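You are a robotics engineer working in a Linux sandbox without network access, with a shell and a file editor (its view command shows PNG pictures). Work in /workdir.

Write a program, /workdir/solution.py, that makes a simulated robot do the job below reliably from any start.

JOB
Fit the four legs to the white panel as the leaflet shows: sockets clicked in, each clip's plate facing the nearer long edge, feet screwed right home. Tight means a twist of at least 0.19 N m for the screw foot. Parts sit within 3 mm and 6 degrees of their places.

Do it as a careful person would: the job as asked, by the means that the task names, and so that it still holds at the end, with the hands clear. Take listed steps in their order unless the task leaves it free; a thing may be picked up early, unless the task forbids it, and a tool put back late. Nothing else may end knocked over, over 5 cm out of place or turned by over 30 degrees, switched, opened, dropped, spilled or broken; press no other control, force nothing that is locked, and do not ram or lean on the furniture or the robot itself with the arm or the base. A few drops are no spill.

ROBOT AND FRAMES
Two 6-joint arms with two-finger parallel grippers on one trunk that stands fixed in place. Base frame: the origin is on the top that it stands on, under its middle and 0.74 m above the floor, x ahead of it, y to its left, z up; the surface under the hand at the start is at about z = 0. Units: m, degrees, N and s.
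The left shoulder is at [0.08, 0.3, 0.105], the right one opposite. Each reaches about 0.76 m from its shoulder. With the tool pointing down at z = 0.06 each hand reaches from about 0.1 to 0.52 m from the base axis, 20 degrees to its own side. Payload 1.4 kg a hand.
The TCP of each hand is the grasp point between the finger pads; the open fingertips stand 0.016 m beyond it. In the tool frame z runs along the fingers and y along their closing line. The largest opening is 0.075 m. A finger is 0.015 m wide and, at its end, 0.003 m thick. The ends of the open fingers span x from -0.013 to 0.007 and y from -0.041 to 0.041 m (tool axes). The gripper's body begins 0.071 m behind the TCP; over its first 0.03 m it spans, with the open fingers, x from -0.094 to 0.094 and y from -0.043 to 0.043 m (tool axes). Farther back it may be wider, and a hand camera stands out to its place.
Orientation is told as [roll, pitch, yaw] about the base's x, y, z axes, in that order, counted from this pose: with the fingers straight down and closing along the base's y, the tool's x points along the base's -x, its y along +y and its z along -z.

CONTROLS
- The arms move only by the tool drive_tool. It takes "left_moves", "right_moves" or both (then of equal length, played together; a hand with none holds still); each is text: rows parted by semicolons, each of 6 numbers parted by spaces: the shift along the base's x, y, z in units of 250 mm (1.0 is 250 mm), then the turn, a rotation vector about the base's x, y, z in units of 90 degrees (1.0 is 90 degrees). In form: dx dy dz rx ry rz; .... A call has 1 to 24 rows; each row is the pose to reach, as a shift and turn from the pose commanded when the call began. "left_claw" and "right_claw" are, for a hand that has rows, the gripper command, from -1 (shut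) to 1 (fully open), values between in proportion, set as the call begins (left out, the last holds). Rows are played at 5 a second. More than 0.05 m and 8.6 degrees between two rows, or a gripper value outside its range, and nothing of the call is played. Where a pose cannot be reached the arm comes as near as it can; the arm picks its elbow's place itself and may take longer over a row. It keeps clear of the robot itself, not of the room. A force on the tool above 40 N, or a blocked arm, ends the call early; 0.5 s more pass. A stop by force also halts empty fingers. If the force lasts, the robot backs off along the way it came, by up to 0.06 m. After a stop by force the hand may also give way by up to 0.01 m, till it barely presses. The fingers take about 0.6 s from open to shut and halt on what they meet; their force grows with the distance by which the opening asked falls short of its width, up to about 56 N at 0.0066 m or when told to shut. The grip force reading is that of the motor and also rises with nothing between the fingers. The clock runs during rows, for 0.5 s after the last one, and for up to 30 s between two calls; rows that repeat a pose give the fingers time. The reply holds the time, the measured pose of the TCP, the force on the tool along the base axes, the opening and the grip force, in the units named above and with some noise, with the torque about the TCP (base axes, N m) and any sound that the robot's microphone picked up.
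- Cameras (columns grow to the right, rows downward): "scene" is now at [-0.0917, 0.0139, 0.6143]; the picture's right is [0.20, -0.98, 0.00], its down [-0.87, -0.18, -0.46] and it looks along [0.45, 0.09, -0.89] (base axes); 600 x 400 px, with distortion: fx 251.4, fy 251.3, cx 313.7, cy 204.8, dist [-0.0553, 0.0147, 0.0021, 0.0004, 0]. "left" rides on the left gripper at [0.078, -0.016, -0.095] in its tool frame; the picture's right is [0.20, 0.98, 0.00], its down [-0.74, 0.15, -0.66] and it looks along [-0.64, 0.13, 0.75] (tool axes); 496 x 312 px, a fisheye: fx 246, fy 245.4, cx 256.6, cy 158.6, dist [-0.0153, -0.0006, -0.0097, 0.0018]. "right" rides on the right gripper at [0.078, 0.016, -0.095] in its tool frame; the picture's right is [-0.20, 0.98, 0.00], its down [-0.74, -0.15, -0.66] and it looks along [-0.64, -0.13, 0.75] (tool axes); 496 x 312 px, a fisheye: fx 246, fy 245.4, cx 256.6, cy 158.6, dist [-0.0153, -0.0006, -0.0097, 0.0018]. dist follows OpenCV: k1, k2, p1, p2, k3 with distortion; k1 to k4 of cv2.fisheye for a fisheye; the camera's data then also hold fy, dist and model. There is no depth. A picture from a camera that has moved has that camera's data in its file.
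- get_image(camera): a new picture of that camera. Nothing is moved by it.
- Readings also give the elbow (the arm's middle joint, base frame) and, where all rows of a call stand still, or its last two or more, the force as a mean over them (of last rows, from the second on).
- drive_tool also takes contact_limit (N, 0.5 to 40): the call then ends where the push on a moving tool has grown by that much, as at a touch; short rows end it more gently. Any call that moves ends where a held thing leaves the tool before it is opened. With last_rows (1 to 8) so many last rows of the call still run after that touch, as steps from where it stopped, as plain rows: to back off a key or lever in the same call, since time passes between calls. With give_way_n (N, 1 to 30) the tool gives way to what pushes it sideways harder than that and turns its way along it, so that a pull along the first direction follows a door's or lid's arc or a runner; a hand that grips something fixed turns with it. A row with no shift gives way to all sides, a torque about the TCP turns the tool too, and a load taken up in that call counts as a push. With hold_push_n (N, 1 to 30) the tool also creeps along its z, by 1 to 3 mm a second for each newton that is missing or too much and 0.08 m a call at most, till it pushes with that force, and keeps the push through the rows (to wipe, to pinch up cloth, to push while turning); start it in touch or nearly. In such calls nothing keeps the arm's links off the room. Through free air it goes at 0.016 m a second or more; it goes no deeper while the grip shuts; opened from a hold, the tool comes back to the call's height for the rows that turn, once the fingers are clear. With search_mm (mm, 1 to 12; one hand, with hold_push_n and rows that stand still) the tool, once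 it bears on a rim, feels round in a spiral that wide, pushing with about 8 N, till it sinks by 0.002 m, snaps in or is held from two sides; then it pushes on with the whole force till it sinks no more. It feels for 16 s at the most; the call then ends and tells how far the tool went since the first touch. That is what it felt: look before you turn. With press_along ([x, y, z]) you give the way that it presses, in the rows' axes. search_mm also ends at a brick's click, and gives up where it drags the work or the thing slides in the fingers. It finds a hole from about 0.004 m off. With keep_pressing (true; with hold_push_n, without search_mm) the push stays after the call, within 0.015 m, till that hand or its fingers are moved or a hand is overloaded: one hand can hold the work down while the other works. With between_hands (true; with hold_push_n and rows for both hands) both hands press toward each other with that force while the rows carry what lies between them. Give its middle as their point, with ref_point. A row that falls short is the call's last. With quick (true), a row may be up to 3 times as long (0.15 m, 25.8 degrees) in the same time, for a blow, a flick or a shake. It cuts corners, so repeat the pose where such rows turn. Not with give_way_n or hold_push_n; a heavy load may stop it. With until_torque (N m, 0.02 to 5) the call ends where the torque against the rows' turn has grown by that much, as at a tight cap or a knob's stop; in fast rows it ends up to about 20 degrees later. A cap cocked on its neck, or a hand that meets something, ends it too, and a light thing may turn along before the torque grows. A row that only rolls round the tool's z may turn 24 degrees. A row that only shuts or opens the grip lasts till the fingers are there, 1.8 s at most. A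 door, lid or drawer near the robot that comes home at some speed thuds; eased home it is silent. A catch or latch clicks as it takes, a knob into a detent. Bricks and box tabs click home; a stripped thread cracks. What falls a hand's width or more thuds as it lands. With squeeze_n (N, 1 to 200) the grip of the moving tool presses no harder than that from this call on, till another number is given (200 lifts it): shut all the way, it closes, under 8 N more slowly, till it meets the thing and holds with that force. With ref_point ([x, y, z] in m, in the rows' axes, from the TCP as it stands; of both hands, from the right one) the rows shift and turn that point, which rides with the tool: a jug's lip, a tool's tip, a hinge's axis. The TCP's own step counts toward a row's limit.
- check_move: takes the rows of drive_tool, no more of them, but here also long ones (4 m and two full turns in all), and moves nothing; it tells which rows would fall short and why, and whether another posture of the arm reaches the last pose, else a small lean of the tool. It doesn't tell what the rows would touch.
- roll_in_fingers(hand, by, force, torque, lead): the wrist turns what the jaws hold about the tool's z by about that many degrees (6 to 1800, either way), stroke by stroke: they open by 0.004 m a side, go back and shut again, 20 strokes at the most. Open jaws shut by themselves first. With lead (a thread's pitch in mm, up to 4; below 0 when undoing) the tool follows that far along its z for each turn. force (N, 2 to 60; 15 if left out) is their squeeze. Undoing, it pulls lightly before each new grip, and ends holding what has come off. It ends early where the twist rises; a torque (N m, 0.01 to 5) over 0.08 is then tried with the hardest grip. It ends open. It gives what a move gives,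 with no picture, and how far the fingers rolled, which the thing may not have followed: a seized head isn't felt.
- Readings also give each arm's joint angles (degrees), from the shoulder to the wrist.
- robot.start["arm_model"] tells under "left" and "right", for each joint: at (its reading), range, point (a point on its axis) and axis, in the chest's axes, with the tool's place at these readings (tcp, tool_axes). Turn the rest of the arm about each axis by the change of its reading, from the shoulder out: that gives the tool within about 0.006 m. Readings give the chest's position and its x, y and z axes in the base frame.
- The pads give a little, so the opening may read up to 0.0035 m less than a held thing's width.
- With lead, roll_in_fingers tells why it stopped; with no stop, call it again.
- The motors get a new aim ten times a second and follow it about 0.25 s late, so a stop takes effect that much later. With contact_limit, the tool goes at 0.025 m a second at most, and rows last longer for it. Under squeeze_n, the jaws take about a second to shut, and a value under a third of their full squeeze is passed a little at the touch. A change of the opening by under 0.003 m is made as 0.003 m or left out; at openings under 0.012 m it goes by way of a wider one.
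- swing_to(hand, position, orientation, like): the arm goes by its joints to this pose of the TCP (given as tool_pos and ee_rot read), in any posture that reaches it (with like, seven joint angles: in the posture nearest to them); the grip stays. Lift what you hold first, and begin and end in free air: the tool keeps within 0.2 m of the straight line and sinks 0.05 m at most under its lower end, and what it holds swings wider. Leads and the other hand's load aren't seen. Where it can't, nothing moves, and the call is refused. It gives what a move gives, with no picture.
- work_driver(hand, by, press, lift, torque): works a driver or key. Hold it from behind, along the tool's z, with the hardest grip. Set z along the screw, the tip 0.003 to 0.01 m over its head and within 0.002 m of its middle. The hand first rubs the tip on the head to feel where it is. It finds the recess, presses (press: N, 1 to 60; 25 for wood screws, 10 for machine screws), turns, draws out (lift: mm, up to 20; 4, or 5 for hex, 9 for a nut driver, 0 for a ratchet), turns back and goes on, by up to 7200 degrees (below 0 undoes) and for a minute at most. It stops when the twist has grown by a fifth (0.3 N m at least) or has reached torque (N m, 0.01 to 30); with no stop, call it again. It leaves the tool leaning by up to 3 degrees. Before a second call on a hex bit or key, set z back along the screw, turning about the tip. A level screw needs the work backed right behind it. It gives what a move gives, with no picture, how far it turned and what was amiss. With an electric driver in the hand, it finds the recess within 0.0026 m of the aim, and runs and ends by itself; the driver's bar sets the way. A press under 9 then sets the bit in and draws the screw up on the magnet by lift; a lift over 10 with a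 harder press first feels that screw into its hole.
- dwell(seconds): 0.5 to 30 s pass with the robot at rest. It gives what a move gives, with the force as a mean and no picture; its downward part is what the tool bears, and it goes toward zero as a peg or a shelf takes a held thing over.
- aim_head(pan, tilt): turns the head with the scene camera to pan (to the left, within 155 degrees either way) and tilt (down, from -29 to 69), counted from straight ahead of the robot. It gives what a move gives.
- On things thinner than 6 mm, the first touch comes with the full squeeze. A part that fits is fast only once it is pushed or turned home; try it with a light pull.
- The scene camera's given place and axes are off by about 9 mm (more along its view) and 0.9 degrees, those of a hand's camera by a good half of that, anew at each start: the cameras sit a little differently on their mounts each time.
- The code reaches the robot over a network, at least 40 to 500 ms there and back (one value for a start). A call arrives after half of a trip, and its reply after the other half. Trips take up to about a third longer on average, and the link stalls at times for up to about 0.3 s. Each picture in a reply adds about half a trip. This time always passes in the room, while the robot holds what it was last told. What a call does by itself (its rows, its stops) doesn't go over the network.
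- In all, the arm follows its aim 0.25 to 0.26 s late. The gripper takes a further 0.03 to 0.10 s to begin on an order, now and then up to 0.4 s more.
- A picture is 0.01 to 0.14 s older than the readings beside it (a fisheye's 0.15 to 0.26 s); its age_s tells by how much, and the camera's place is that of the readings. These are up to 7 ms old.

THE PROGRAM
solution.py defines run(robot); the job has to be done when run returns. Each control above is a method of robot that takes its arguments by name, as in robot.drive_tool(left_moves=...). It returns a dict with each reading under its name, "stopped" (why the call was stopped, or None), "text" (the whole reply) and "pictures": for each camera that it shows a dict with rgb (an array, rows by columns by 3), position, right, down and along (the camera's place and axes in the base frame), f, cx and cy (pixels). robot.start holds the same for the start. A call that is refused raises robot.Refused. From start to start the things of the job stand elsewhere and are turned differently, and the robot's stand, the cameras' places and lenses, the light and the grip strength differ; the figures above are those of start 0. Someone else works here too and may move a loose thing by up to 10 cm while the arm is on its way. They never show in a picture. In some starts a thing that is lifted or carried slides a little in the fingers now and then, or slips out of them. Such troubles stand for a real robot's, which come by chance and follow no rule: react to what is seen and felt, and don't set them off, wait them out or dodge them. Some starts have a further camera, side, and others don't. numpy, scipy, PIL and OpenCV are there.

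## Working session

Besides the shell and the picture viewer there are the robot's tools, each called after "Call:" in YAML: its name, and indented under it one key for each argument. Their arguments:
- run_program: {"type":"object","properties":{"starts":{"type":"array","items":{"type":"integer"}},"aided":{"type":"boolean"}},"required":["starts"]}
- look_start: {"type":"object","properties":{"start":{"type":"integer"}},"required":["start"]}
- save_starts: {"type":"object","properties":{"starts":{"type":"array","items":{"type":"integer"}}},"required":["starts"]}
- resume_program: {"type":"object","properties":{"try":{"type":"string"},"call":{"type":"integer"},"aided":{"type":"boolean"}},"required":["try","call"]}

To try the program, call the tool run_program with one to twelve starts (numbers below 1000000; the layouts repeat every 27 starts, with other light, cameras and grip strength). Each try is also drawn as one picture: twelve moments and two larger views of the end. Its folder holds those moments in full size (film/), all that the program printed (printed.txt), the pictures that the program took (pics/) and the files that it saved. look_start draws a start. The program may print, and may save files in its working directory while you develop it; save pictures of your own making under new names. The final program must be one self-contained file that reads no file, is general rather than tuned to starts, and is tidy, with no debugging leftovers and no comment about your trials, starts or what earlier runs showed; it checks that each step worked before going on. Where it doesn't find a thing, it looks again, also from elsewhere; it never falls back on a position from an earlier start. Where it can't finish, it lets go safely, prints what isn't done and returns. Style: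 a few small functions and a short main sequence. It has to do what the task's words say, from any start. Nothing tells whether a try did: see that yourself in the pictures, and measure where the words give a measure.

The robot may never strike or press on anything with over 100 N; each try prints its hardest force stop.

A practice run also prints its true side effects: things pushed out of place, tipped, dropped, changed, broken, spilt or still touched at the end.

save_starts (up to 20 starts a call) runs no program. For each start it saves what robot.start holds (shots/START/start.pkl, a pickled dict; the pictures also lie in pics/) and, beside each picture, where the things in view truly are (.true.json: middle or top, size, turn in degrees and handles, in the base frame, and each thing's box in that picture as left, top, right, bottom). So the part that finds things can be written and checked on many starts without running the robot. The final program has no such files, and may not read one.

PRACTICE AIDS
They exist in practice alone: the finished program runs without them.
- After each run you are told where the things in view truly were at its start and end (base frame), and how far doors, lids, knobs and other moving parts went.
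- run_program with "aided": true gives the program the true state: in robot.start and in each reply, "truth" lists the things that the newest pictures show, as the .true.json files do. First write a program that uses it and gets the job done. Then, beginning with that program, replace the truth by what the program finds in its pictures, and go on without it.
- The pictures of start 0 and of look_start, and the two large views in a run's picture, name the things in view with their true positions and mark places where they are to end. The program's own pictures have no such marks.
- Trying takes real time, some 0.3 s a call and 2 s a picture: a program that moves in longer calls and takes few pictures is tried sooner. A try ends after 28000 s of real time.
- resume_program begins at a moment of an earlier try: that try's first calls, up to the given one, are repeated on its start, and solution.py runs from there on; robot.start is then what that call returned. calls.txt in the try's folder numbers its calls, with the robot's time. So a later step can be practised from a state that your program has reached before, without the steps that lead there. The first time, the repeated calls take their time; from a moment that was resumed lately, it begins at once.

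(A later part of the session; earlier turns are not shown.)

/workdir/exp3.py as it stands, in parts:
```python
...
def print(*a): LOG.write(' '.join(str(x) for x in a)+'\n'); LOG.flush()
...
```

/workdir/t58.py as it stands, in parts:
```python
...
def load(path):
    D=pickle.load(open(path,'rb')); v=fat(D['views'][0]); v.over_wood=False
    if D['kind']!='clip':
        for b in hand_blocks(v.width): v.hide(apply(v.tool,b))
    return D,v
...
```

Call:
run_program:
  starts: [429,430,431,432,433,434,435,436,437,438,439,440]
  aided: false

```text
start 429: the program ran to its end; ended at 2100 s after 1656 calls; force stops 0; side effects: none; picture: runs/065_start429/film.png
truly, at the start (base frame, m): leg tube middle [0.527, 0.322, 0.048], turned 89.0 degrees; plinth clip middle [0.26, -0.147, 0.035], turned -95.0 degrees; leg tube middle [0.121, 0.159, 0.048], turned 11.0 degrees; plinth clip middle [0.259, -0.22, 0.035], turned -90.0 degrees; leg tube middle [0.181, 0.652, 0.048], turned -176.0 degrees; plinth clip middle [0.328, -0.259, 0.035], turned -177.0 degrees; leg tube middle [0.087, 0.516, 0.048], turned 100.0 degrees; plinth clip middle [0.283, -0.395, 0.037], turned 177.0 degrees; leg socket middle [0.166, 0.332, 0.02], turned -84.0 degrees; screw foot middle [0.138, 0.026, 0.019], turned -53.0 degrees; leg socket middle [0.165, 0.451, 0.02], turned 168.0 degrees; screw foot middle [0.427, -0.068, 0.019], turned 48.0 degrees; leg socket middle [0.265, 0.495, 0.034], turned -90.0 degrees; screw foot middle [0.286, -0.468, 0.019], turned -158.0 degrees; leg socket middle [0.415, 0.516, 0.022], turned 101.0 degrees; screw foot middle [0.413, -0.386, 0.02], turned 91.0 degrees
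truly, at the end (base frame, m): leg tube middle [0.265, 0.2, 0.071], turned 90.0 degrees; plinth clip middle [0.258, 0.2, 0.055], turned -91.0 degrees; leg tube middle [0.405, 0.0, 0.07], turned 40.0 degrees; plinth clip middle [0.258, 0.0, 0.055], turned -92.0 degrees; leg tube middle [0.405, 0.2, 0.07], turned 64.0 degrees; plinth clip middle [0.411, 0.0, 0.055], turned 90.0 degrees; leg tube middle [0.265, 0.0, 0.071], turned -10.0 degrees; plinth clip middle [0.411, 0.2, 0.055], turned 90.0 degrees; leg socket middle [0.265, 0.0, 0.026], turned 84.0 degrees; screw foot middle [0.405, 0.2, 0.114], turned -27.0 degrees; leg socket middle [0.405, 0.2, 0.026], turned 55.0 degrees; screw foot middle [0.265, 0.2, 0.114], turned 109.0 degrees; leg socket middle [0.265, 0.2, 0.026], turned -170.0 degrees; screw foot middle [0.264, 0.0, 0.115], turned -28.0 degrees; leg socket middle [0.405, 0.0, 0.026], turned 73.0 degrees; screw foot middle [0.405, 0.0, 0.114], turned -178.0 degrees
All four legs are fitted.

start 430: the program ran to its end; ended at 2421 s after 1881 calls; force stops 0; side effects: none; picture: runs/065_start430/film.png
truly, at the start (base frame, m): leg tube middle [0.544, 0.535, 0.048], turned -147.0 degrees; plinth clip middle [0.259, -0.095, 0.035], turned -90.0 degrees; leg tube middle [0.112, 0.2, 0.048], turned -71.0 degrees; plinth clip middle [0.259, -0.17, 0.035], turned -90.0 degrees; leg tube middle [0.511, 0.375, 0.048], turned -62.0 degrees; plinth clip middle [0.315, -0.241, 0.035], turned 80.0 degrees; leg tube middle [0.393, 0.316, 0.048], turned -99.0 degrees; plinth clip middle [0.257, -0.319, 0.035], turned -84.0 degrees; leg socket middle [0.19, 0.386, 0.02], turned 109.0 degrees; screw foot middle [0.408, -0.059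, 0.02], turned 168.0 degrees; leg socket middle [0.159, 0.48, 0.02], turned 63.0 degrees; screw foot middle [0.422, -0.211, 0.019], turned -161.0 degrees; leg socket middle [0.198, 0.598, 0.02], turned 61.0 degrees; screw foot middle [0.118, -0.053, 0.019], turned -53.0 degrees; leg socket middle [0.237, 0.695, 0.02], turned 53.0 degrees; screw foot middle [0.155, -0.218, 0.019], turned 169.0 degrees
truly, at the end (base frame, m): leg tube middle [0.405, 0.05, 0.07], turned -173.0 degrees; plinth clip middle [0.259, 0.25, 0.055], turned -92.0 degrees; leg tube middle [0.265, 0.25, 0.07], turned 2.0 degrees; plinth clip middle [0.258, 0.05, 0.055], turned -89.0 degrees; leg tube middle [0.405, 0.25, 0.07], turned -41.0 degrees; plinth clip middle [0.412, 0.05, 0.055], turned 88.0 degrees; leg tube middle [0.265, 0.05, 0.07], turned -125.0 degrees; plinth clip middle [0.412, 0.25, 0.055], turned 88.0 degrees; leg socket middle [0.405, 0.05, 0.026], turned 3.0 degrees; screw foot middle [0.265, 0.05, 0.114], turned -170.0 degrees; leg socket middle [0.405, 0.25, 0.026], turned -36.0 degrees; screw foot middle [0.405, 0.05, 0.114], turned -92.0 degrees; leg socket middle [0.265, 0.25, 0.026], turned -21.0 degrees; screw foot middle [0.405, 0.25, 0.114], turned 76.0 degrees; leg socket middle [0.265, 0.05, 0.026], turned -76.0 degrees; screw foot middle [0.265, 0.25, 0.114], turned -19.0 degrees
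All four legs are fitted.

start 431: the program ran to its end; ended at 2211 s after 1681 calls; force stops 0; side effects: none; picture: runs/065_start431/film.png
truly, at the start (base frame, m): leg tube middle [0.086, 0.595, 0.048], turned -95.0 degrees; plinth clip middle [0.259, -0.095, 0.035], turned -90.0 degrees; leg tube middle [0.092, 0.501, 0.048], turned 54.0 degrees; plinth clip middle [0.318, -0.167, 0.035], turned -49.0 degrees; leg tube middle [0.419, 0.534, 0.048], turned 33.0 degrees; plinth clip middle [0.259, -0.245, 0.035], turned -90.0 degrees; leg tube middle [0.46, 0.624, 0.048], turned 11.0 degrees; plinth clip middle [0.264, -0.335, 0.038], turned 45.0 degrees; leg socket middle [0.238, 0.328, 0.02], turned 84.0 degrees; screw foot middle [0.125, 0.085, 0.019], turned 126.0 degrees; leg socket middle [0.167, 0.473, 0.02], turned -155.0 degrees; screw foot middle [0.288, -0.019, 0.019], turned 79.0 degrees; leg socket middle [0.265, 0.545, 0.034], turned -90.0 degrees; screw foot middle [0.414, -0.277, 0.02], turned 90.0 degrees; leg socket middle [0.265, 0.62, 0.034], turned -90.0 degrees; screw foot middle [0.368, -0.426, 0.019], turned -122.0 degrees
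truly, at the end (base frame, m): leg tube middle [0.265, 0.05, 0.07], turned 167.0 degrees; plinth clip middle [0.259, 0.25, 0.055], turned -90.0 degrees; leg tube middle [0.265, 0.25, 0.07], turned -6.0 degrees; plinth clip middle [0.258, 0.05, 0.055], turned -91.0 degrees; leg tube middle [0.406, 0.25, 0.07], turned -2.0 degrees; plinth clip middle [0.411, 0.25, 0.055], turned 88.0 degrees; leg tube middle [0.405, 0.05, 0.07], turned -109.0 degrees; plinth clip middle [0.411, 0.05, 0.055], turned 88.0 degrees; leg socket middle [0.405, 0.05, 0.026], turned -64.0 degrees; screw foot middle [0.406, 0.25, 0.114], turned -179.0 degrees; leg socket middle [0.405, 0.25, 0.026], turned 148.0 degrees; screw foot middle [0.265, 0.25, 0.114], turned 147.0 degrees; leg socket middle [0.265, 0.25, 0.026], turned -152.0 degrees; screw foot middle [0.405, 0.05, 0.114], turned 89.0 degrees; leg socket middle [0.265, 0.05, 0.026], turned 149.0 degrees; screw foot middle [0.265, 0.05, 0.114], turned -2.0 degrees
All four legs are fitted.

start 432: the program ran to its end; ended at 2258 s after 1672 calls; force stops 0; side effects: none; picture: runs/065_start432/film.png
truly, at the start (base frame, m): leg tube middle [0.125, 0.189, 0.048], turned -131.0 degrees; plinth clip middle [0.259, -0.095, 0.035], turned -90.0 degrees; leg tube middle [0.393, 0.677, 0.048], turned 156.0 degrees; plinth clip middle [0.262, -0.171, 0.035], turned -80.0 degrees; leg tube middle [0.189, 0.696, 0.048], turned 146.0 degrees; plinth clip middle [0.259, -0.245, 0.035], turned -90.0 degrees; leg tube middle [0.482, 0.544, 0.048], turned 68.0 degrees; plinth clip middle [0.287, -0.333, 0.038], turned 174.0 degrees; leg socket middle [0.293, 0.329, 0.02], turned -53.0 degrees; screw foot middle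 [0.409, -0.085, 0.02], turned 80.0 degrees; screw foot middle [0.209, -0.016, 0.019], turned 143.0 degrees; leg socket middle [0.357, 0.473, 0.034], turned 44.0 degrees; screw foot middle [0.435, -0.28, 0.019], turned 100.0 degrees; leg socket middle [0.265, 0.62, 0.034], turned -90.0 degrees; screw foot middle [0.369, -0.441, 0.019], turned -101.0 degrees; leaflet middle [0.641, 0.038, 0.133], turned -105.0 degrees
truly, at the end (base frame, m): leg tube middle [0.265, 0.25, 0.07], turned -84.0 degrees; plinth clip middle [0.258, 0.25, 0.055], turned -92.0 degrees; leg tube middle [0.405, 0.05, 0.07], turned 106.0 degrees; plinth clip middle [0.258, 0.05, 0.055], turned -88.0 degrees; leg tube middle [0.265, 0.05, 0.07], turned 57.0 degrees; plinth clip middle [0.411, 0.25, 0.055], turned 89.0 degrees; leg tube middle [0.405, 0.25, 0.07], turned 84.0 degrees; plinth clip middle [0.412, 0.05, 0.055], turned 91.0 degrees; leg socket middle [0.405, 0.05, 0.026], turned 177.0 degrees; screw foot middle [0.406, 0.25, 0.114], turned 155.0 degrees; leg socket middle [0.405, 0.25, 0.026], turned 76.0 degrees; screw foot middle [0.265, 0.25, 0.114], turned -97.0 degrees; leg socket middle [0.265, 0.25, 0.026], turned -8.0 degrees; screw foot middle [0.405, 0.05, 0.114], turned -180.0 degrees; leg socket middle [0.265, 0.05, 0.026], turned 160.0 degrees; screw foot middle [0.265, 0.05, 0.114], turned 11.0 degrees
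Looking again, as the fingers met something at a socket.
All four legs are fitted.

start 433: the program ran to its end; ended at 2917 s after 1845 calls; force stops 0; side effects: none; picture: runs/065_start433/film.png
truly, at the start (base frame, m): leg tube middle [0.365, 0.413, 0.048], turned 115.0 degrees; plinth clip middle [0.209, -0.045, 0.035], turned -90.0 degrees; leg tube middle [0.036, 0.451, 0.048], turned 155.0 degrees; plinth clip middle [0.209, -0.122, 0.035], turned -95.0 degrees; leg tube middle [0.41, 0.733, 0.048], turned -107.0 degrees; plinth clip middle [0.286, -0.103, 0.035], turned 51.0 degrees; leg tube middle [0.034, 0.535, 0.048], turned -38.0 degrees; plinth clip middle [0.228, -0.202, 0.039], turned -92.0 degrees; leg socket middle [0.215, 0.445, 0.034], turned -90.0 degrees; screw foot middle [0.178, 0.029, 0.019], turned 92.0 degrees; leg socket middle [0.215, 0.52, 0.034], turned -90.0 degrees; screw foot middle [0.505, -0.023, 0.019], turned -2.0 degrees; leg socket middle [0.136, 0.652, 0.02], turned -175.0 degrees; screw foot middle [0.408, -0.22, 0.019], turned 113.0 degrees; leg socket middle [0.217, 0.75, 0.02], turned 136.0 degrees; screw foot middle [0.099, -0.091, 0.019], turned -165.0 degrees
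truly, at the end (base frame, m): leg tube middle [0.355, 0.3, 0.071], turned 130.0 degrees; plinth clip middle [0.209, 0.1, 0.055], turned -91.0 degrees; leg tube middle [0.215, 0.1, 0.07], turned -23.0 degrees; plinth clip middle [0.209, 0.3, 0.055], turned -90.0 degrees; leg tube middle [0.215, 0.3, 0.07], turned -119.0 degrees; plinth clip middle [0.362, 0.3, 0.055], turned 91.0 degrees; leg tube middle [0.355, 0.1, 0.07], turned -114.0 degrees; plinth clip middle [0.361, 0.1, 0.055], turned 88.0 degrees; leg socket middle [0.355, 0.3, 0.026], turned -140.0 degrees; screw foot middle [0.355, 0.3, 0.114], turned -136.0 degrees; leg socket middle [0.215, 0.1, 0.026], turned 145.0 degrees; screw foot middle [0.355, 0.1, 0.114], turned 50.0 degrees; leg socket middle [0.355, 0.1, 0.026], turned 59.0 degrees; screw foot middle [0.215, 0.1, 0.114], turned 174.0 degrees; leg socket middle [0.215, 0.3, 0.026], turned 93.0 degrees; screw foot middle [0.215, 0.3, 0.114], turned -138.0 degrees
Looking again, as a foot is no longer where it was.
All four legs are fitted.

start 434: the program ran to its end; ended at 2962 s after 1794 calls; force stops 0; side effects: none; picture: runs/065_start434/film.png
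truly, at the start (base frame, m): leg tube middle [0.428, 0.298, 0.048], turned 135.0 degrees; plinth clip middle [0.282, -0.154, 0.039], turned -47.0 degrees; leg tube middle [0.265, 0.266, 0.048], turned -169.0 degrees; plinth clip middle [0.259, -0.22, 0.035], turned -90.0 degrees; leg tube middle [0.339, 0.628, 0.048], turned 139.0 degrees; plinth clip middle [0.259, -0.295, 0.035], turned -90.0 degrees; leg tube middle [0.417, 0.519, 0.048], turned -153.0 degrees; plinth clip middle [0.243, -0.367, 0.038], turned 66.0 degrees; leg socket middle [0.194, 0.376, 0.02], turned -50.0 degrees; screw foot middle [0.099, 0.07, 0.019], turned 176.0 degrees; leg socket middle [0.157, 0.47, 0.02], turned 157.0 degrees; screw foot middle [0.183, -0.448, 0.019], turned -111.0 degrees; leg socket middle [0.265, 0.495, 0.034], turned -90.0 degrees; screw foot middle [0.375, -0.436, 0.019], turned -88.0 degrees; leg socket middle [0.264, 0.662, 0.02], turned 140.0 degrees; screw foot middle [0.418, -0.3, 0.019], turned -53.0 degrees
truly, at the end (base frame, m): leg tube middle [0.405, 0.2, 0.07], turned 155.0 degrees; plinth clip middle [0.259, 0.0, 0.055], turned -92.0 degrees; leg tube middle [0.405, 0.0, 0.07], turned 150.0 degrees; plinth clip middle [0.411, 0.2, 0.055], turned 90.0 degrees; leg tube middle [0.265, 0.0, 0.07], turned 83.0 degrees; plinth clip middle [0.411, 0.0, 0.055], turned 90.0 degrees; leg tube middle [0.265, 0.2, 0.071], turned 177.0 degrees; plinth clip middle [0.258, 0.2, 0.055], turned -91.0 degrees; leg socket middle [0.405, 0.0, 0.026], turned -172.0 degrees; screw foot middle [0.405, 0.2, 0.114], turned -34.0 degrees; leg socket middle [0.405, 0.2, 0.026], turned 95.0 degrees; screw foot middle [0.265, 0.2, 0.114], turned 139.0 degrees; leg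 socket middle [0.265, 0.2, 0.026], turned -172.0 degrees; screw foot middle [0.265, 0.0, 0.114], turned 37.0 degrees; leg socket middle [0.265, 0.0, 0.026], turned -24.0 degrees; screw foot middle [0.405, 0.0, 0.114], turned -14.0 degrees
Looking again, as a socket is no longer where it was.
All four legs are fitted.

start 435: the program ran to its end; ended at 2615 s after 1830 calls; force stops 0; side effects: none; picture: runs/065_start435/film.png
truly, at the start (base frame, m): leg tube middle [0.452, 0.433, 0.048], turned -132.0 degrees; plinth clip middle [0.28, 0.001, 0.039], turned -123.0 degrees; leg tube middle [0.208, 0.772, 0.048], turned 98.0 degrees; plinth clip middle [0.259, -0.071, 0.035], turned -88.0 degrees; leg tube middle [0.453, 0.497, 0.048], turned -51.0 degrees; plinth clip middle [0.289, -0.151, 0.038], turned 168.0 degrees; leg tube middle [0.178, 0.469, 0.048], turned -167.0 degrees; plinth clip middle [0.26, -0.218, 0.035], turned -89.0 degrees; leg socket middle [0.265, 0.495, 0.034], turned -90.0 degrees; screw foot middle [0.074, 0.15, 0.019], turned 122.0 degrees; leg socket middle [0.265, 0.57, 0.034], turned -90.0 degrees; screw foot middle [0.225, -0.293, 0.019], turned -60.0 degrees; leg socket middle [0.425, 0.642, 0.02], turned -80.0 degrees; screw foot middle [0.429, -0.12, 0.019], turned 121.0 degrees; leg socket middle [0.383, 0.812, 0.02], turned -79.0 degrees; screw foot middle [0.074, -0.116, 0.019], turned 43.0 degrees
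truly, at the end (base frame, m): leg tube middle [0.265, 0.35, 0.07], turned -96.0 degrees; plinth clip middle [0.259, 0.35, 0.055], turned -92.0 degrees; leg tube middle [0.405, 0.35, 0.07], turned 64.0 degrees; plinth clip middle [0.259, 0.15, 0.055], turned -91.0 degrees; leg tube middle [0.405, 0.15, 0.07], turned -83.0 degrees; plinth clip middle [0.412, 0.15, 0.055], turned 90.0 degrees; leg tube middle [0.265, 0.15, 0.07], turned 112.0 degrees; plinth clip middle [0.412, 0.35, 0.055], turned 88.0 degrees; leg socket middle [0.265, 0.15, 0.026], turned 177.0 degrees; screw foot middle [0.265, 0.35, 0.114], turned -128.0 degrees; leg socket middle [0.265, 0.35, 0.026], turned -132.0 degrees; screw foot middle [0.405, 0.15, 0.114], turned 131.0 degrees; leg socket middle [0.405, 0.35, 0.026], turned -111.0 degrees; screw foot middle [0.405, 0.35, 0.114], turned -153.0 degrees; leg socket middle [0.405, 0.15, 0.026], turned -128.0 degrees; screw foot middle [0.265, 0.15, 0.114], turned 72.0 degrees
All four legs are fitted.

start 436: the program ran to its end; ended at 2695 s after 1808 calls; force stops 0; side effects: none; picture: runs/065_start436/film.png
truly, at the start (base frame, m): leg tube middle [0.073, 0.478, 0.048], turned 74.0 degrees; plinth clip middle [0.277, -0.048, 0.035], turned 52.0 degrees; leg tube middle [0.366, 0.472, 0.048], turned 73.0 degrees; plinth clip middle [0.253, -0.133, 0.035], turned 2.0 degrees; leg tube middle [0.294, 0.764, 0.048], turned -115.0 degrees; plinth clip middle [0.209, -0.195, 0.035], turned -90.0 degrees; leg tube middle [0.461, 0.581, 0.048], turned -64.0 degrees; plinth clip middle [0.199, -0.262, 0.039], turned 43.0 degrees; leg socket middle [0.237, 0.375, 0.02], turned -146.0 degrees; screw foot middle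 [0.321, 0.029, 0.019], turned 96.0 degrees; leg socket middle [0.215, 0.52, 0.034], turned -90.0 degrees; screw foot middle [0.107, 0.119, 0.019], turned 33.0 degrees; leg socket middle [0.387, 0.579, 0.02], turned -103.0 degrees; screw foot middle [0.45, -0.223, 0.019], turned 87.0 degrees; leg socket middle [0.215, 0.67, 0.034], turned -90.0 degrees; screw foot middle [0.258, -0.345, 0.019], turned -32.0 degrees
truly, at the end (base frame, m): leg tube middle [0.215, 0.3, 0.07], turned 40.0 degrees; plinth clip middle [0.361, 0.3, 0.055], turned 89.0 degrees; leg tube middle [0.355, 0.1, 0.07], turned 44.0 degrees; plinth clip middle [0.361, 0.1, 0.055], turned 88.0 degrees; leg tube middle [0.215, 0.1, 0.07], turned 175.0 degrees; plinth clip middle [0.209, 0.1, 0.055], turned -90.0 degrees; leg tube middle [0.355, 0.3, 0.07], turned -75.0 degrees; plinth clip middle [0.209, 0.3, 0.055], turned -92.0 degrees; leg socket middle [0.215, 0.3, 0.026], turned -136.0 degrees; screw foot middle [0.215, 0.3, 0.114], turned -119.0 degrees; leg socket middle [0.215, 0.1, 0.026], turned 161.0 degrees; screw foot middle [0.355, 0.3, 0.114], turned 161.0 degrees; leg socket middle [0.355, 0.1, 0.026], turned -156.0 degrees; screw foot middle [0.215, 0.1, 0.114], turned -175.0 degrees; leg socket middle [0.355, 0.3, 0.026], turned -176.0 degrees; screw foot middle [0.355, 0.1, 0.114], turned 110.0 degrees
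Looking again, as the fingers met something at a socket.
All four legs are fitted.

start 437: the program ran to its end; ended at 2197 s after 1808 calls; force stops 0; side effects: none; picture: runs/065_start437/film.png
truly, at the start (base frame, m): leg tube middle [0.362, 0.613, 0.048], turned 151.0 degrees; plinth clip middle [0.254, -0.146, 0.035], turned -83.0 degrees; leg tube middle [-0.018, 0.365, 0.048], turned 134.0 degrees; plinth clip middle [0.208, -0.217, 0.035], turned -86.0 degrees; leg tube middle [0.401, 0.313, 0.048], turned -42.0 degrees; plinth clip middle [0.209, -0.295, 0.035], turned -90.0 degrees; leg tube middle [0.06, 0.537, 0.048], turned 78.0 degrees; plinth clip middle [0.209, -0.37, 0.035], turned -90.0 degrees; leg socket middle [0.231, 0.291, 0.022], turned -171.0 degrees; screw foot middle [0.147, -0.005, 0.019], turned 135.0 degrees; leg socket middle [0.215, 0.42, 0.034], turned -90.0 degrees; screw foot middle [0.421, -0.09, 0.019], turned -72.0 degrees; leg socket middle [0.215, 0.495, 0.034], turned -90.0 degrees; screw foot middle [0.334, -0.439, 0.019], turned 38.0 degrees; leg socket middle [0.392, 0.537, 0.02], turned -44.0 degrees; screw foot middle [0.224, -0.494, 0.019], turned -84.0 degrees
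truly, at the end (base frame, m): leg tube middle [0.355, 0.0, 0.07], turned 106.0 degrees; plinth clip middle [0.209, 0.0, 0.055], turned -90.0 degrees; leg tube middle [0.215, 0.2, 0.07], turned -37.0 degrees; plinth clip middle [0.361, 0.2, 0.055], turned 89.0 degrees; leg tube middle [0.356, 0.2, 0.07], turned -44.0 degrees; plinth clip middle [0.361, 0.0, 0.055], turned 87.0 degrees; leg tube middle [0.215, 0.0, 0.07], turned -30.0 degrees; plinth clip middle [0.208, 0.2, 0.055], turned -90.0 degrees; leg socket middle [0.355, 0.0, 0.026], turned -133.0 degrees; screw foot middle [0.215, 0.2, 0.114], turned -81.0 degrees; leg socket middle [0.215, 0.2, 0.026], turned -160.0 degrees; screw foot middle [0.355, 0.2, 0.114], turned -56.0 degrees; leg socket middle [0.355, 0.2, 0.026], turned -179.0 degrees; screw foot middle [0.215, 0.0, 0.114], turned 160.0 degrees; leg socket middle [0.215, 0.0, 0.026], turned -102.0 degrees; screw foot middle [0.356, 0.0, 0.114], turned 61.0 degrees
All four legs are fitted.

start 438: the program ran to its end; ended at 2477 s after 1813 calls; force stops 0; side effects: none; picture: runs/065_start438/film.png
truly, at the start (base frame, m): leg tube middle [0.116, 0.205, 0.048], turned 169.0 degrees; plinth clip middle [0.244, -0.103, 0.038], turned 1.0 degrees; leg tube middle [0.164, 0.482, 0.048], turned -18.0 degrees; plinth clip middle [0.256, -0.17, 0.035], turned -85.0 degrees; leg tube middle [0.49, 0.657, 0.048], turned -20.0 degrees; plinth clip middle [0.259, -0.245, 0.035], turned -90.0 degrees; leg tube middle [0.208, 0.394, 0.048], turned -118.0 degrees; plinth clip middle [0.323, -0.265, 0.035], turned -7.0 degrees; leg socket middle [0.429, 0.379, 0.02], turned 88.0 degrees; screw foot middle [0.146, -0.21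, 0.019], turned 166.0 degrees; leg socket middle [0.265, 0.47, 0.034], turned -90.0 degrees; screw foot middle [0.531, -0.249, 0.019], turned 33.0 degrees; leg socket middle [0.437, 0.512, 0.02], turned 26.0 degrees; screw foot middle [0.412, -0.145, 0.02], turned -142.0 degrees; leg socket middle [0.35, 0.682, 0.021], turned 169.0 degrees; screw foot middle [0.208, -0.026, 0.019], turned 163.0 degrees
truly, at the end (base frame, m): leg tube middle [0.265, 0.25, 0.07], turned -95.0 degrees; plinth clip middle [0.412, 0.25, 0.055], turned 92.0 degrees; leg tube middle [0.265, 0.05, 0.07], turned -91.0 degrees; plinth clip middle [0.259, 0.05, 0.055], turned -91.0 degrees; leg tube middle [0.405, 0.05, 0.07], turned -55.0 degrees; plinth clip middle [0.259, 0.25, 0.055], turned -91.0 degrees; leg tube middle [0.405, 0.25, 0.07], turned -143.0 degrees; plinth clip middle [0.411, 0.05, 0.055], turned 88.0 degrees; leg socket middle [0.265, 0.05, 0.026], turned 18.0 degrees; screw foot middle [0.265, 0.25, 0.114], turned 13.0 degrees; leg socket middle [0.265, 0.25, 0.026], turned -149.0 degrees; screw foot middle [0.405, 0.05, 0.114], turned 107.0 degrees; leg socket middle [0.405, 0.25, 0.026], turned 36.0 degrees; screw foot middle [0.405, 0.25, 0.114], turned -48.0 degrees; leg socket middle [0.405, 0.05, 0.026], turned 88.0 degrees; screw foot middle [0.265, 0.05, 0.114], turned -124.0 degrees
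Looking again, as a clip is no longer where it was.
All four legs are fitted.

start 439: the program ran to its end; ended at 2200 s after 1723 calls; force stops 0; side effects: none; picture: runs/065_start439/film.png
truly, at the start (base frame, m): leg tube middle [0.49, 0.425, 0.048], turned 150.0 degrees; plinth clip middle [0.269, -0.014, 0.038], turned 85.0 degrees; leg tube middle [0.18, 0.437, 0.048], turned -167.0 degrees; plinth clip middle [0.259, -0.07, 0.035], turned -90.0 degrees; leg tube middle [0.112, 0.444, 0.048], turned 41.0 degrees; plinth clip middle [0.249, -0.186, 0.035], turned -88.0 degrees; leg tube middle [0.51, 0.512, 0.048], turned -174.0 degrees; plinth clip middle [0.336, -0.228, 0.035], turned 7.0 degrees; leg socket middle [0.265, 0.495, 0.034], turned -90.0 degrees; screw foot middle [0.412, -0.124, 0.02], turned 54.0 degrees; leg socket middle [0.206, 0.593, 0.022], turned -14.0 degrees; screw foot middle [0.448, 0.068, 0.019], turned -31.0 degrees; leg socket middle [0.172, 0.688, 0.02], turned 102.0 degrees; screw foot middle [0.44, -0.284, 0.019], turned 31.0 degrees; leg socket middle [0.233, 0.815, 0.02], turned -116.0 degrees; screw foot middle [0.115, 0.068, 0.019], turned 149.0 degrees
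truly, at the end (base frame, m): leg tube middle [0.405, 0.35, 0.071], turned 134.0 degrees; plinth clip middle [0.411, 0.35, 0.055], turned 89.0 degrees; leg tube middle [0.265, 0.15, 0.07], turned 123.0 degrees; plinth clip middle [0.259, 0.35, 0.055], turned -91.0 degrees; leg tube middle [0.265, 0.35, 0.07], turned -1.0 degrees; plinth clip middle [0.258, 0.15, 0.055], turned -90.0 degrees; leg tube middle [0.405, 0.15, 0.07], turned 134.0 degrees; plinth clip middle [0.411, 0.15, 0.055], turned 88.0 degrees; leg socket middle [0.265, 0.15, 0.026], turned 179.0 degrees; screw foot middle [0.405, 0.15, 0.114], turned 70.0 degrees; leg socket middle [0.405, 0.35, 0.026], turned 166.0 degrees; screw foot middle [0.405, 0.35, 0.114], turned 12.0 degrees; leg socket middle [0.265, 0.35, 0.026], turned 37.0 degrees; screw foot middle [0.265, 0.35, 0.114], turned -118.0 degrees; leg socket middle [0.405, 0.15, 0.026], turned 127.0 degrees; screw foot middle [0.265, 0.15, 0.114], turned -153.0 degrees
Looking again, as no clip can be got to its place.
All four legs are fitted.

start 440: the program ran to its end; ended at 2274 s after 1522 calls; force stops 1, the hardest at 40 N; side effects: legs foot0 is still touched; picture: runs/065_start440/film.png
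truly, at the start (base frame, m): leg tube middle [0.361, 0.748, 0.048], turned 137.0 degrees; plinth clip middle [0.259, -0.095, 0.035], turned -90.0 degrees; leg tube middle [0.531, 0.551, 0.048], turned 33.0 degrees; plinth clip middle [0.259, -0.17, 0.035], turned -90.0 degrees; leg tube middle [0.539, 0.398, 0.048], turned -154.0 degrees; plinth clip middle [0.259, -0.245, 0.035], turned -90.0 degrees; leg tube middle [0.523, 0.631, 0.048], turned -78.0 degrees; plinth clip middle [0.252, -0.321, 0.04], turned 90.0 degrees; leg socket middle [0.206, 0.381, 0.022], turned 178.0 degrees; screw foot middle [0.292, -0.022, 0.019], turned -95.0 degrees; leg socket middle [0.164, 0.533, 0.02], turned -28.0 degrees; screw foot middle [0.117, 0.036, 0.019], turned 131.0 degrees; leg socket middle [0.191, 0.618, 0.02], turned 0.0 degrees; screw foot middle [0.176, -0.41, 0.019], turned 91.0 degrees; leg socket middle [0.261, 0.689, 0.02], turned -15.0 degrees; screw foot middle [0.174, -0.183, 0.019], turned 13.0 degrees
truly, at the end (base frame, m): plinth clip middle [0.258, 0.249, 0.055], turned -81.0 degrees; leg tube middle [0.404, 0.25, 0.071], turned -7.0 degrees; plinth clip middle [0.259, 0.05, 0.055], turned -90.0 degrees; leg tube middle [0.265, 0.05, 0.07], turned -164.0 degrees; leg tube middle [0.141, -0.121, 0.049], turned 165.0 degrees; screw foot middle [0.134, -0.117, 0.101], turned -166.0 degrees; leg socket middle [0.265, 0.25, 0.026], turned -100.0 degrees; screw foot middle [0.176, -0.41, 0.019], turned 91.0 degrees; leg socket middle [0.265, 0.05, 0.026], turned -125.0 degrees; screw foot middle [0.405, 0.05, 0.114], turned 91.0 degrees
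Looking again, as a foot sticks on the way to its place.
Looking again, as the left arm was stopped on its way.
Looking again, as a foot cannot be set down.
Looking again, as a foot cannot be set down.
Looking again, as a foot cannot be set down.
Looking again, as a foot cannot be set down.
Looking again, as a foot cannot be set down.
Looking again, as a foot cannot be set down.
Not finished: a foot cannot be set down.
Leg 2 lacks: foot, screwing home.
Leg 4 lacks: foot, screwing home.
```

```bash
cd /workdir/runs/065_start440; ls; ls pics | wc -l; head -c 1500 calls.txt; echo; tail -5 calls.txt | cut -c1-400; ls film; cat /workdir/xs.py
```

```text
calls.txt
film
film.png
pics
printed.txt
solution.py
340
1 1.1 s drive_tool
2 2.5 s drive_tool
3 5.1 s drive_tool
4 7.7 s drive_tool
5 9.2 s aim_head
6 9.7 s get_image
7 11.2 s drive_tool
8 11.7 s get_image
9 13.1 s drive_tool
10 17.3 s drive_tool
11 18.5 s drive_tool
12 18.9 s get_image
13 20.9 s drive_tool
14 22.0 s drive_tool
15 22.5 s get_image
16 25.2 s drive_tool
17 26.4 s drive_tool
18 26.8 s get_image
19 29.0 s drive_tool
20 30.2 s drive_tool
21 30.7 s get_image
22 32.7 s drive_tool
23 33.9 s drive_tool
24 34.3 s get_image
25 36.7 s drive_tool
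26 37.9 s drive_tool
27 38.4 s get_image
28 41.5 s drive_tool
29 42.7 s drive_tool
30 43.1 s get_image
31 46.9 s drive_tool
32 48.1 s drive_tool
33 48.5 s get_image
34 52.3 s drive_tool
35 53.5 s drive_tool
36 53.9 s get_image
37 55.3 s drive_tool
38 55.8 s get_image
39 61.0 s drive_tool
40 62.1 s drive_tool
41 68.0 s drive_tool
42 70.8 s drive_tool
43 71.9 s drive_tool
44 72.4 s get_image
45 74.0 s drive_tool
46 75.3 s drive_tool
47 75.7 s get_image
48 78.3 s drive_tool
49 79.5 s drive_tool
50 80.0 s get_image
51 82.8 s drive_tool
52 84.0 s drive_tool
53 84.4 s get_image
54 86.8 s drive_tool
55 88.0 s drive_tool
56 88.4 s get_image
57 92.2 s drive_tool
58 93.4 s drive_tool
59 93.8 s get_image
60 96.0 s drive_tool
61 97.2 s drive_tool
62 97.6 s get_image
63 100.8 s drive_tool
64 102.0 s drive_tool
65 102.4 s get_image
66 105.0 s drive_tool
67 106.2 s drive_tool
68 106.6 s get_image
69 110.0 s drive_tool
70 111.1 s drive_tool
71 112.3 s drive_tool
72 113.5 s drive_tool
73 114.7 s drive
1518 2267.6 s drive_tool
1519 2270.6 s drive_tool
1520 2271.8 s drive_tool
1521 2272.3 s get_image
1522 2273.8 s drive_tool
00_0s.png
01_47s.png
02_127s.png
03_196s.png
04_341s.png
05_519s.png
06_794s.png
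07_979s.png
08_1203s.png
09_1483s.png
10_2026s.png
11_2274s.png

def resumed(robot, run, state, anchor=True):
    import os
    here = os.getcwd().split('_start')[-1].split('_')[0]
    spy = Spy(robot); spy.start = dict(spy.start, pictures=pickle.load(open('/workdir/shots/0/start.pkl', 'rb'))['pictures'])
    bench = restore(Bench(spy), pickle.load(open('/workdir/runs/%s_start%s/state_%d.pkl' % (run, here, state), 'rb')))
    if int(run) <= 38:
        import glob
        D = pickle.load(open(sorted(glob.glob('/workdir/runs/%s_start%s/survey_*.pkl' % (run, here)))[0], 'rb'))
        for arm in bench.arms:
            V = [d for d in D['views'] if (d['on_tool'][1, 3] < 0) == (arm.side == 'left')]
            Rs = [(given_pose(d['lens']) @ inv(d['on_tool']))[:3, :3] for d in V]
            x = np.linalg.lstsq(np.vstack([np.c_[R, np.eye(3)] for R in Rs]), np.concatenate([R @ place(d['on_tool']) for R, d in zip(Rs, V)]), rcond=None)[0]
            M = V[0]['on_tool'].copy(); M[:3, 3] = x[:3]
            arm.mount = M @ arm.mount; arm.base = shift(*x[3:]) @ arm.base
    for arm in bench.arms:
        r = arm.read(SPY[0].start)
        if anchor and abs(arm.joints - arm.aim).max() > 2:
            arm.anchor()
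    return bench
def guarded(f):
    def run(robot):
        import traceback
        try: f(robot)
        except Exception as e: DEBUG('CRASH', traceback.format_exc()[-900:]); print('CRASH', repr(e))
    return run
def resumed_at(robot, run, call, leg=None):
    """state in the middle of a step: last checkpoint, held part from the last load shot, aims from the trace"""
    import os, glob
    d = '/workdir/runs/%s_start%s/' % (run, os.getcwd().split('_start')[-1].split('_')[0])
    last = lambda pat, k: max((n, f) for f in glob.glob(d + pat) for n in [int(f.split('/')[-1].split('_')[1].split('.')[0])] if n <= call)
    bench = resumed(robot, run, last('state_*.pkl', 1)[0], False); SPY[0].calls = call
    T = np.loadtxt(d + 'trace.txt'); T = T[T[:, 0] <= call]
    for arm in bench.arms: arm.aim = T[T[:, 1] == arm.sign][-1, 5:11]
    arm = bench.arms[int(T[-1, 1] < 0)]
    D = pickle.load(open(last('shot_*_load.pkl', 1)[1], 'rb')); v = D['views'][0]
    view = View(v['lens'], v['pose']); view.mingled = [D['kind']]
    held = Part(D['kind'], inv(v['tool']) @ D['pose'])
    arm.held = Part(D['kind'], inv(v['tool']) @ find_load(view, v['tool'], held), shift(0.12, 0, 0))
    return bench, arm
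def AT(arm, bench, leg):
    SPY[0].get_image(camera=arm.side); out = ''
    for t in SPY[0].last:
        if t['name'] in KIND and norm((t['centre'] - place(bench.hole(leg)))[:2]) < 0.04: out += ' %s %s/%d' % (KIND[t['name']][0], MM(t['centre']).astype(int), t['tilt'])
    return out
```

View /workdir/runs/065_start440/film.png

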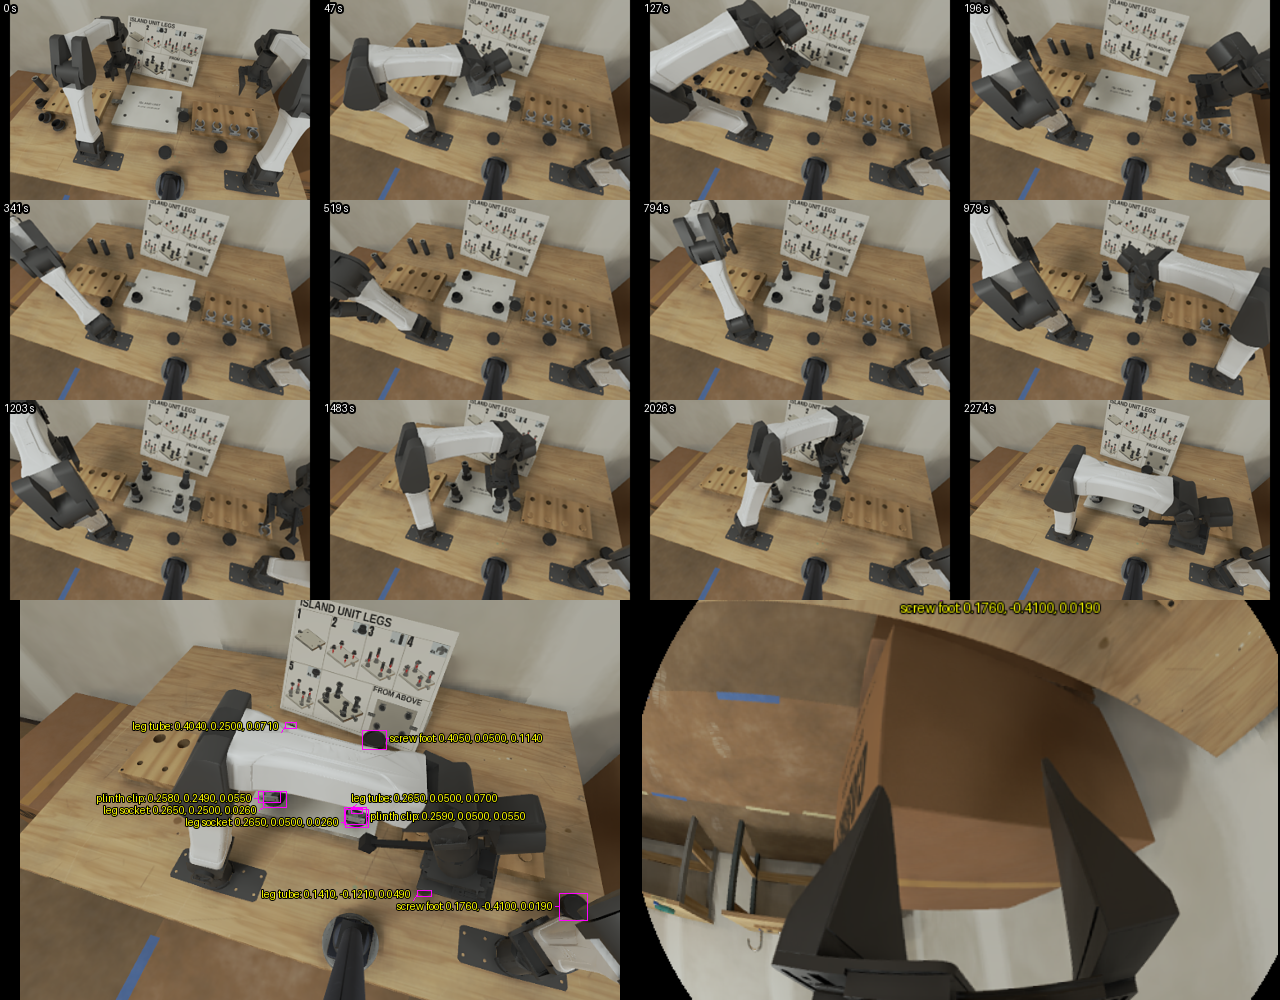

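```bash
cd /workdir/runs/065_start440; grep -n -v 'drive_tool' calls.txt | tail -42 | awk '{printf "%s %s %s; ", $1, $2, $4}'; echo; ls pics | grep png | tail -32 | tr '\n' ' '; cat pics/$(ls pics | grep json | tail -1) | head -c 900
```

```text
912:912 1254.5 get_image; 915:915 1257.8 get_image; 918:918 1261.2 get_image; 934:934 1280.5 get_image; 937:937 1285.1 get_image; 983:983 1339.4 get_image; 1030:1030 1403.1 get_image; 1033:1033 1406.6 get_image; 1036:1036 1409.9 get_image; 1048:1048 1424.7 get_image; 1051:1051 1428.9 get_image; 1075:1075 1456.9 get_image; 1195:1195 1708.9 get_image; 1198:1198 1715.3 get_image; 1210:1210 1735.6 get_image; 1213:1213 1742.0 get_image; 1225:1225 1762.2 get_image; 1228:1228 1768.8 get_image; 1240:1240 1789.5 get_image; 1243:1243 1795.9 get_image; 1252:1252 1812.4 get_image; 1255:1255 1815.6 get_image; 1258:1258 1819.0 get_image; 1268:1268 1831.6 get_image; 1271:1271 1836.5 get_image; 1297:1297 1867.2 get_image; 1412:1412 2125.7 get_image; 1415:1415 2132.1 get_image; 1424:1424 2145.6 get_image; 1427:1427 2148.8 get_image; 1430:1430 2152.2 get_image; 1443:1443 2168.0 get_image; 1446:1446 2174.3 get_image; 1474:1474 2209.7 swing_to; 1479:1479 2215.0 get_image; 1485:1485 2222.9 get_image; 1491:1491 2231.2 get_image; 1497:1497 2239.9 get_image; 1503:1503 2247.7 get_image; 1509:1509 2255.0 get_image; 1515:1515 2262.9 get_image; 1521:1521 2272.3 get_image; 
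655_left.png 659_left.png 662_left.png 665_left.png 682_left.png 685_left.png 721_right.png 724_right.png 727_right.png 738_right.png 741_right.png 778_right.png 781_right.png 784_right.png 794_right.png 798_right.png 819_left.png 822_left.png 825_left.png 840_left.png 843_left.png 891_left.png 930_right.png 933_right.png 936_right.png 949_right.png 952_right.png 971_right.png 974_right.png 977_right.png 994_right.png 997_right.png {"position": [0.2944, -0.0016, 0.2224], "right": [-0.3428, 0.9379, 0.053], "down": [0.3478, 0.0743, 0.9346], "along": [0.8726, 0.3387, -0.3517], "f": 246.0, "cx": 256.6, "cy": 158.6, "fy": 245.4, "dist": [-0.0153, -0.0006, -0.0097, 0.0018], "model": "fisheye", "age_s": 0.201}
```

```bash
cd /workdir/runs/065_start440; ls pics | grep png | sort -n | tail -16 | tr '\n' ' '; sed -n 1440,1480p calls.txt | awk '{printf "%s %s %s; ", $1, $2, $4}'; python - <<'EOF'
import cv2, numpy as np, glob, json
fs = sorted(glob.glob('pics/*.png'), key=lambda f: int(f.split('/')[1].split('_')[0]))
fs = [f for f in fs if 1420 < int(f.split('/')[1].split('_')[0]) < 1490]
ims = []
for f in fs[-6:]:
    im = cv2.imread(f); print(f, json.load(open(f[:-3] + 'json'))['position'])
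    im = cv2.resize(np.uint8(255 * (im / 255.) ** 0.7), None, fx=1.5, fy=1.5); cv2.putText(im, f, (5, 20), 0, 0.7, (0, 255, 255), 2); ims.append(im)
cv2.imwrite('/workdir/v/440.png', np.vstack([np.hstack(ims[i:i + 2]) for i in (0, 2, 4)]))
EOF
```

```text
1364_right.png 1481_left.png 1484_left.png 1494_left.png 1497_left.png 1500_left.png 1513_left.png 1516_left.png 1549_left.png 1555_left.png 1561_left.png 1567_left.png 1573_left.png 1580_left.png 1586_left.png 1592_left.png 1440 2165.3 drive_tool; 1441 2166.4 drive_tool; 1442 2167.6 drive_tool; 1443 2168.0 get_image; 1444 2172.6 drive_tool; 1445 2173.8 drive_tool; 1446 2174.3 get_image; 1447 2175.7 drive_tool; 1448 2176.9 drive_tool; 1449 2178.0 drive_tool; 1450 2179.2 drive_tool; 1451 2180.4 drive_tool; 1452 2181.5 drive_tool; 1453 2182.7 drive_tool; 1454 2183.8 drive_tool; 1455 2185.0 drive_tool; 1456 2186.2 drive_tool; 1457 2187.3 drive_tool; 1458 2188.5 drive_tool; 1459 2189.7 drive_tool; 1460 2190.8 drive_tool; 1461 2192.0 drive_tool; 1462 2193.3 drive_tool; 1463 2194.5 drive_tool; 1464 2195.6 drive_tool; 1465 2196.8 drive_tool; 1466 2197.9 drive_tool; 1467 2199.1 drive_tool; 1468 2200.3 drive_tool; 1469 2201.5 drive_tool; 1470 2202.6 drive_tool; 1471 2203.8 drive_tool; 1472 2204.9 drive_tool; 1473 2208.5 drive_tool; 1474 2209.7 swing_to; 1475 2210.8 drive_tool; 1476 2212.0 drive_tool; 1477 2213.4 drive_tool; 1478 2214.5 drive_tool; 1479 2215.0 get_image; 1480 2216.4 drive_tool; pics/1481_left.png [0.3826, 0.1666, 0.1945]
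pics/1484_left.png [0.3178, -0.0213, 0.1949]Traceback (most recent call last):
  File "<stdin>", line 8, in <module>
    return _nx.concatenate(arrs, 1, dtype=dtype, casting=casting)
           ~~~~~~~~~~~~~~~^^^^^^^^^^^^^^^^^^^^^^^^^^^^^^^^^^^^^^^
ValueError: need at least one array to concatenate
```

View /workdir/v/440.png

```text
The path /workdir/v/440.png does not exist. Please provide a valid path.
```

```bash
cd /workdir/runs/065_start440; python - <<'EOF'
import cv2, numpy as np, glob, json
ims = []
for n in 1494, 1500, 1513, 1516, 1549, 1592:
    f = 'pics/%d_left.png' % n
    im = cv2.imread(f); print(f, json.load(open(f[:-3] + 'json'))['position'])
    im = cv2.resize(np.uint8(255 * (im / 255.) ** 0.7), None, fx=1.5, fy=1.5); cv2.putText(im, f, (5, 20), 0, 0.7, (0, 255, 255), 2); ims.append(im)
cv2.imwrite('/workdir/v/440.png', np.vstack([np.hstack(ims[i:i + 2]) for i in (0, 2, 4)]))
EOF
```

```text
pics/1494_left.png [0.194, 0.0298, 0.1788]
pics/1500_left.png [0.2033, 0.0148, 0.1678]
pics/1513_left.png [0.2054, 0.0084, 0.1794]
pics/1516_left.png [0.1743, 0.2349, 0.284]
pics/1549_left.png [0.0906, 0.1443, 0.2015]
pics/1592_left.png [0.1186, -0.0005, 0.1864]
```

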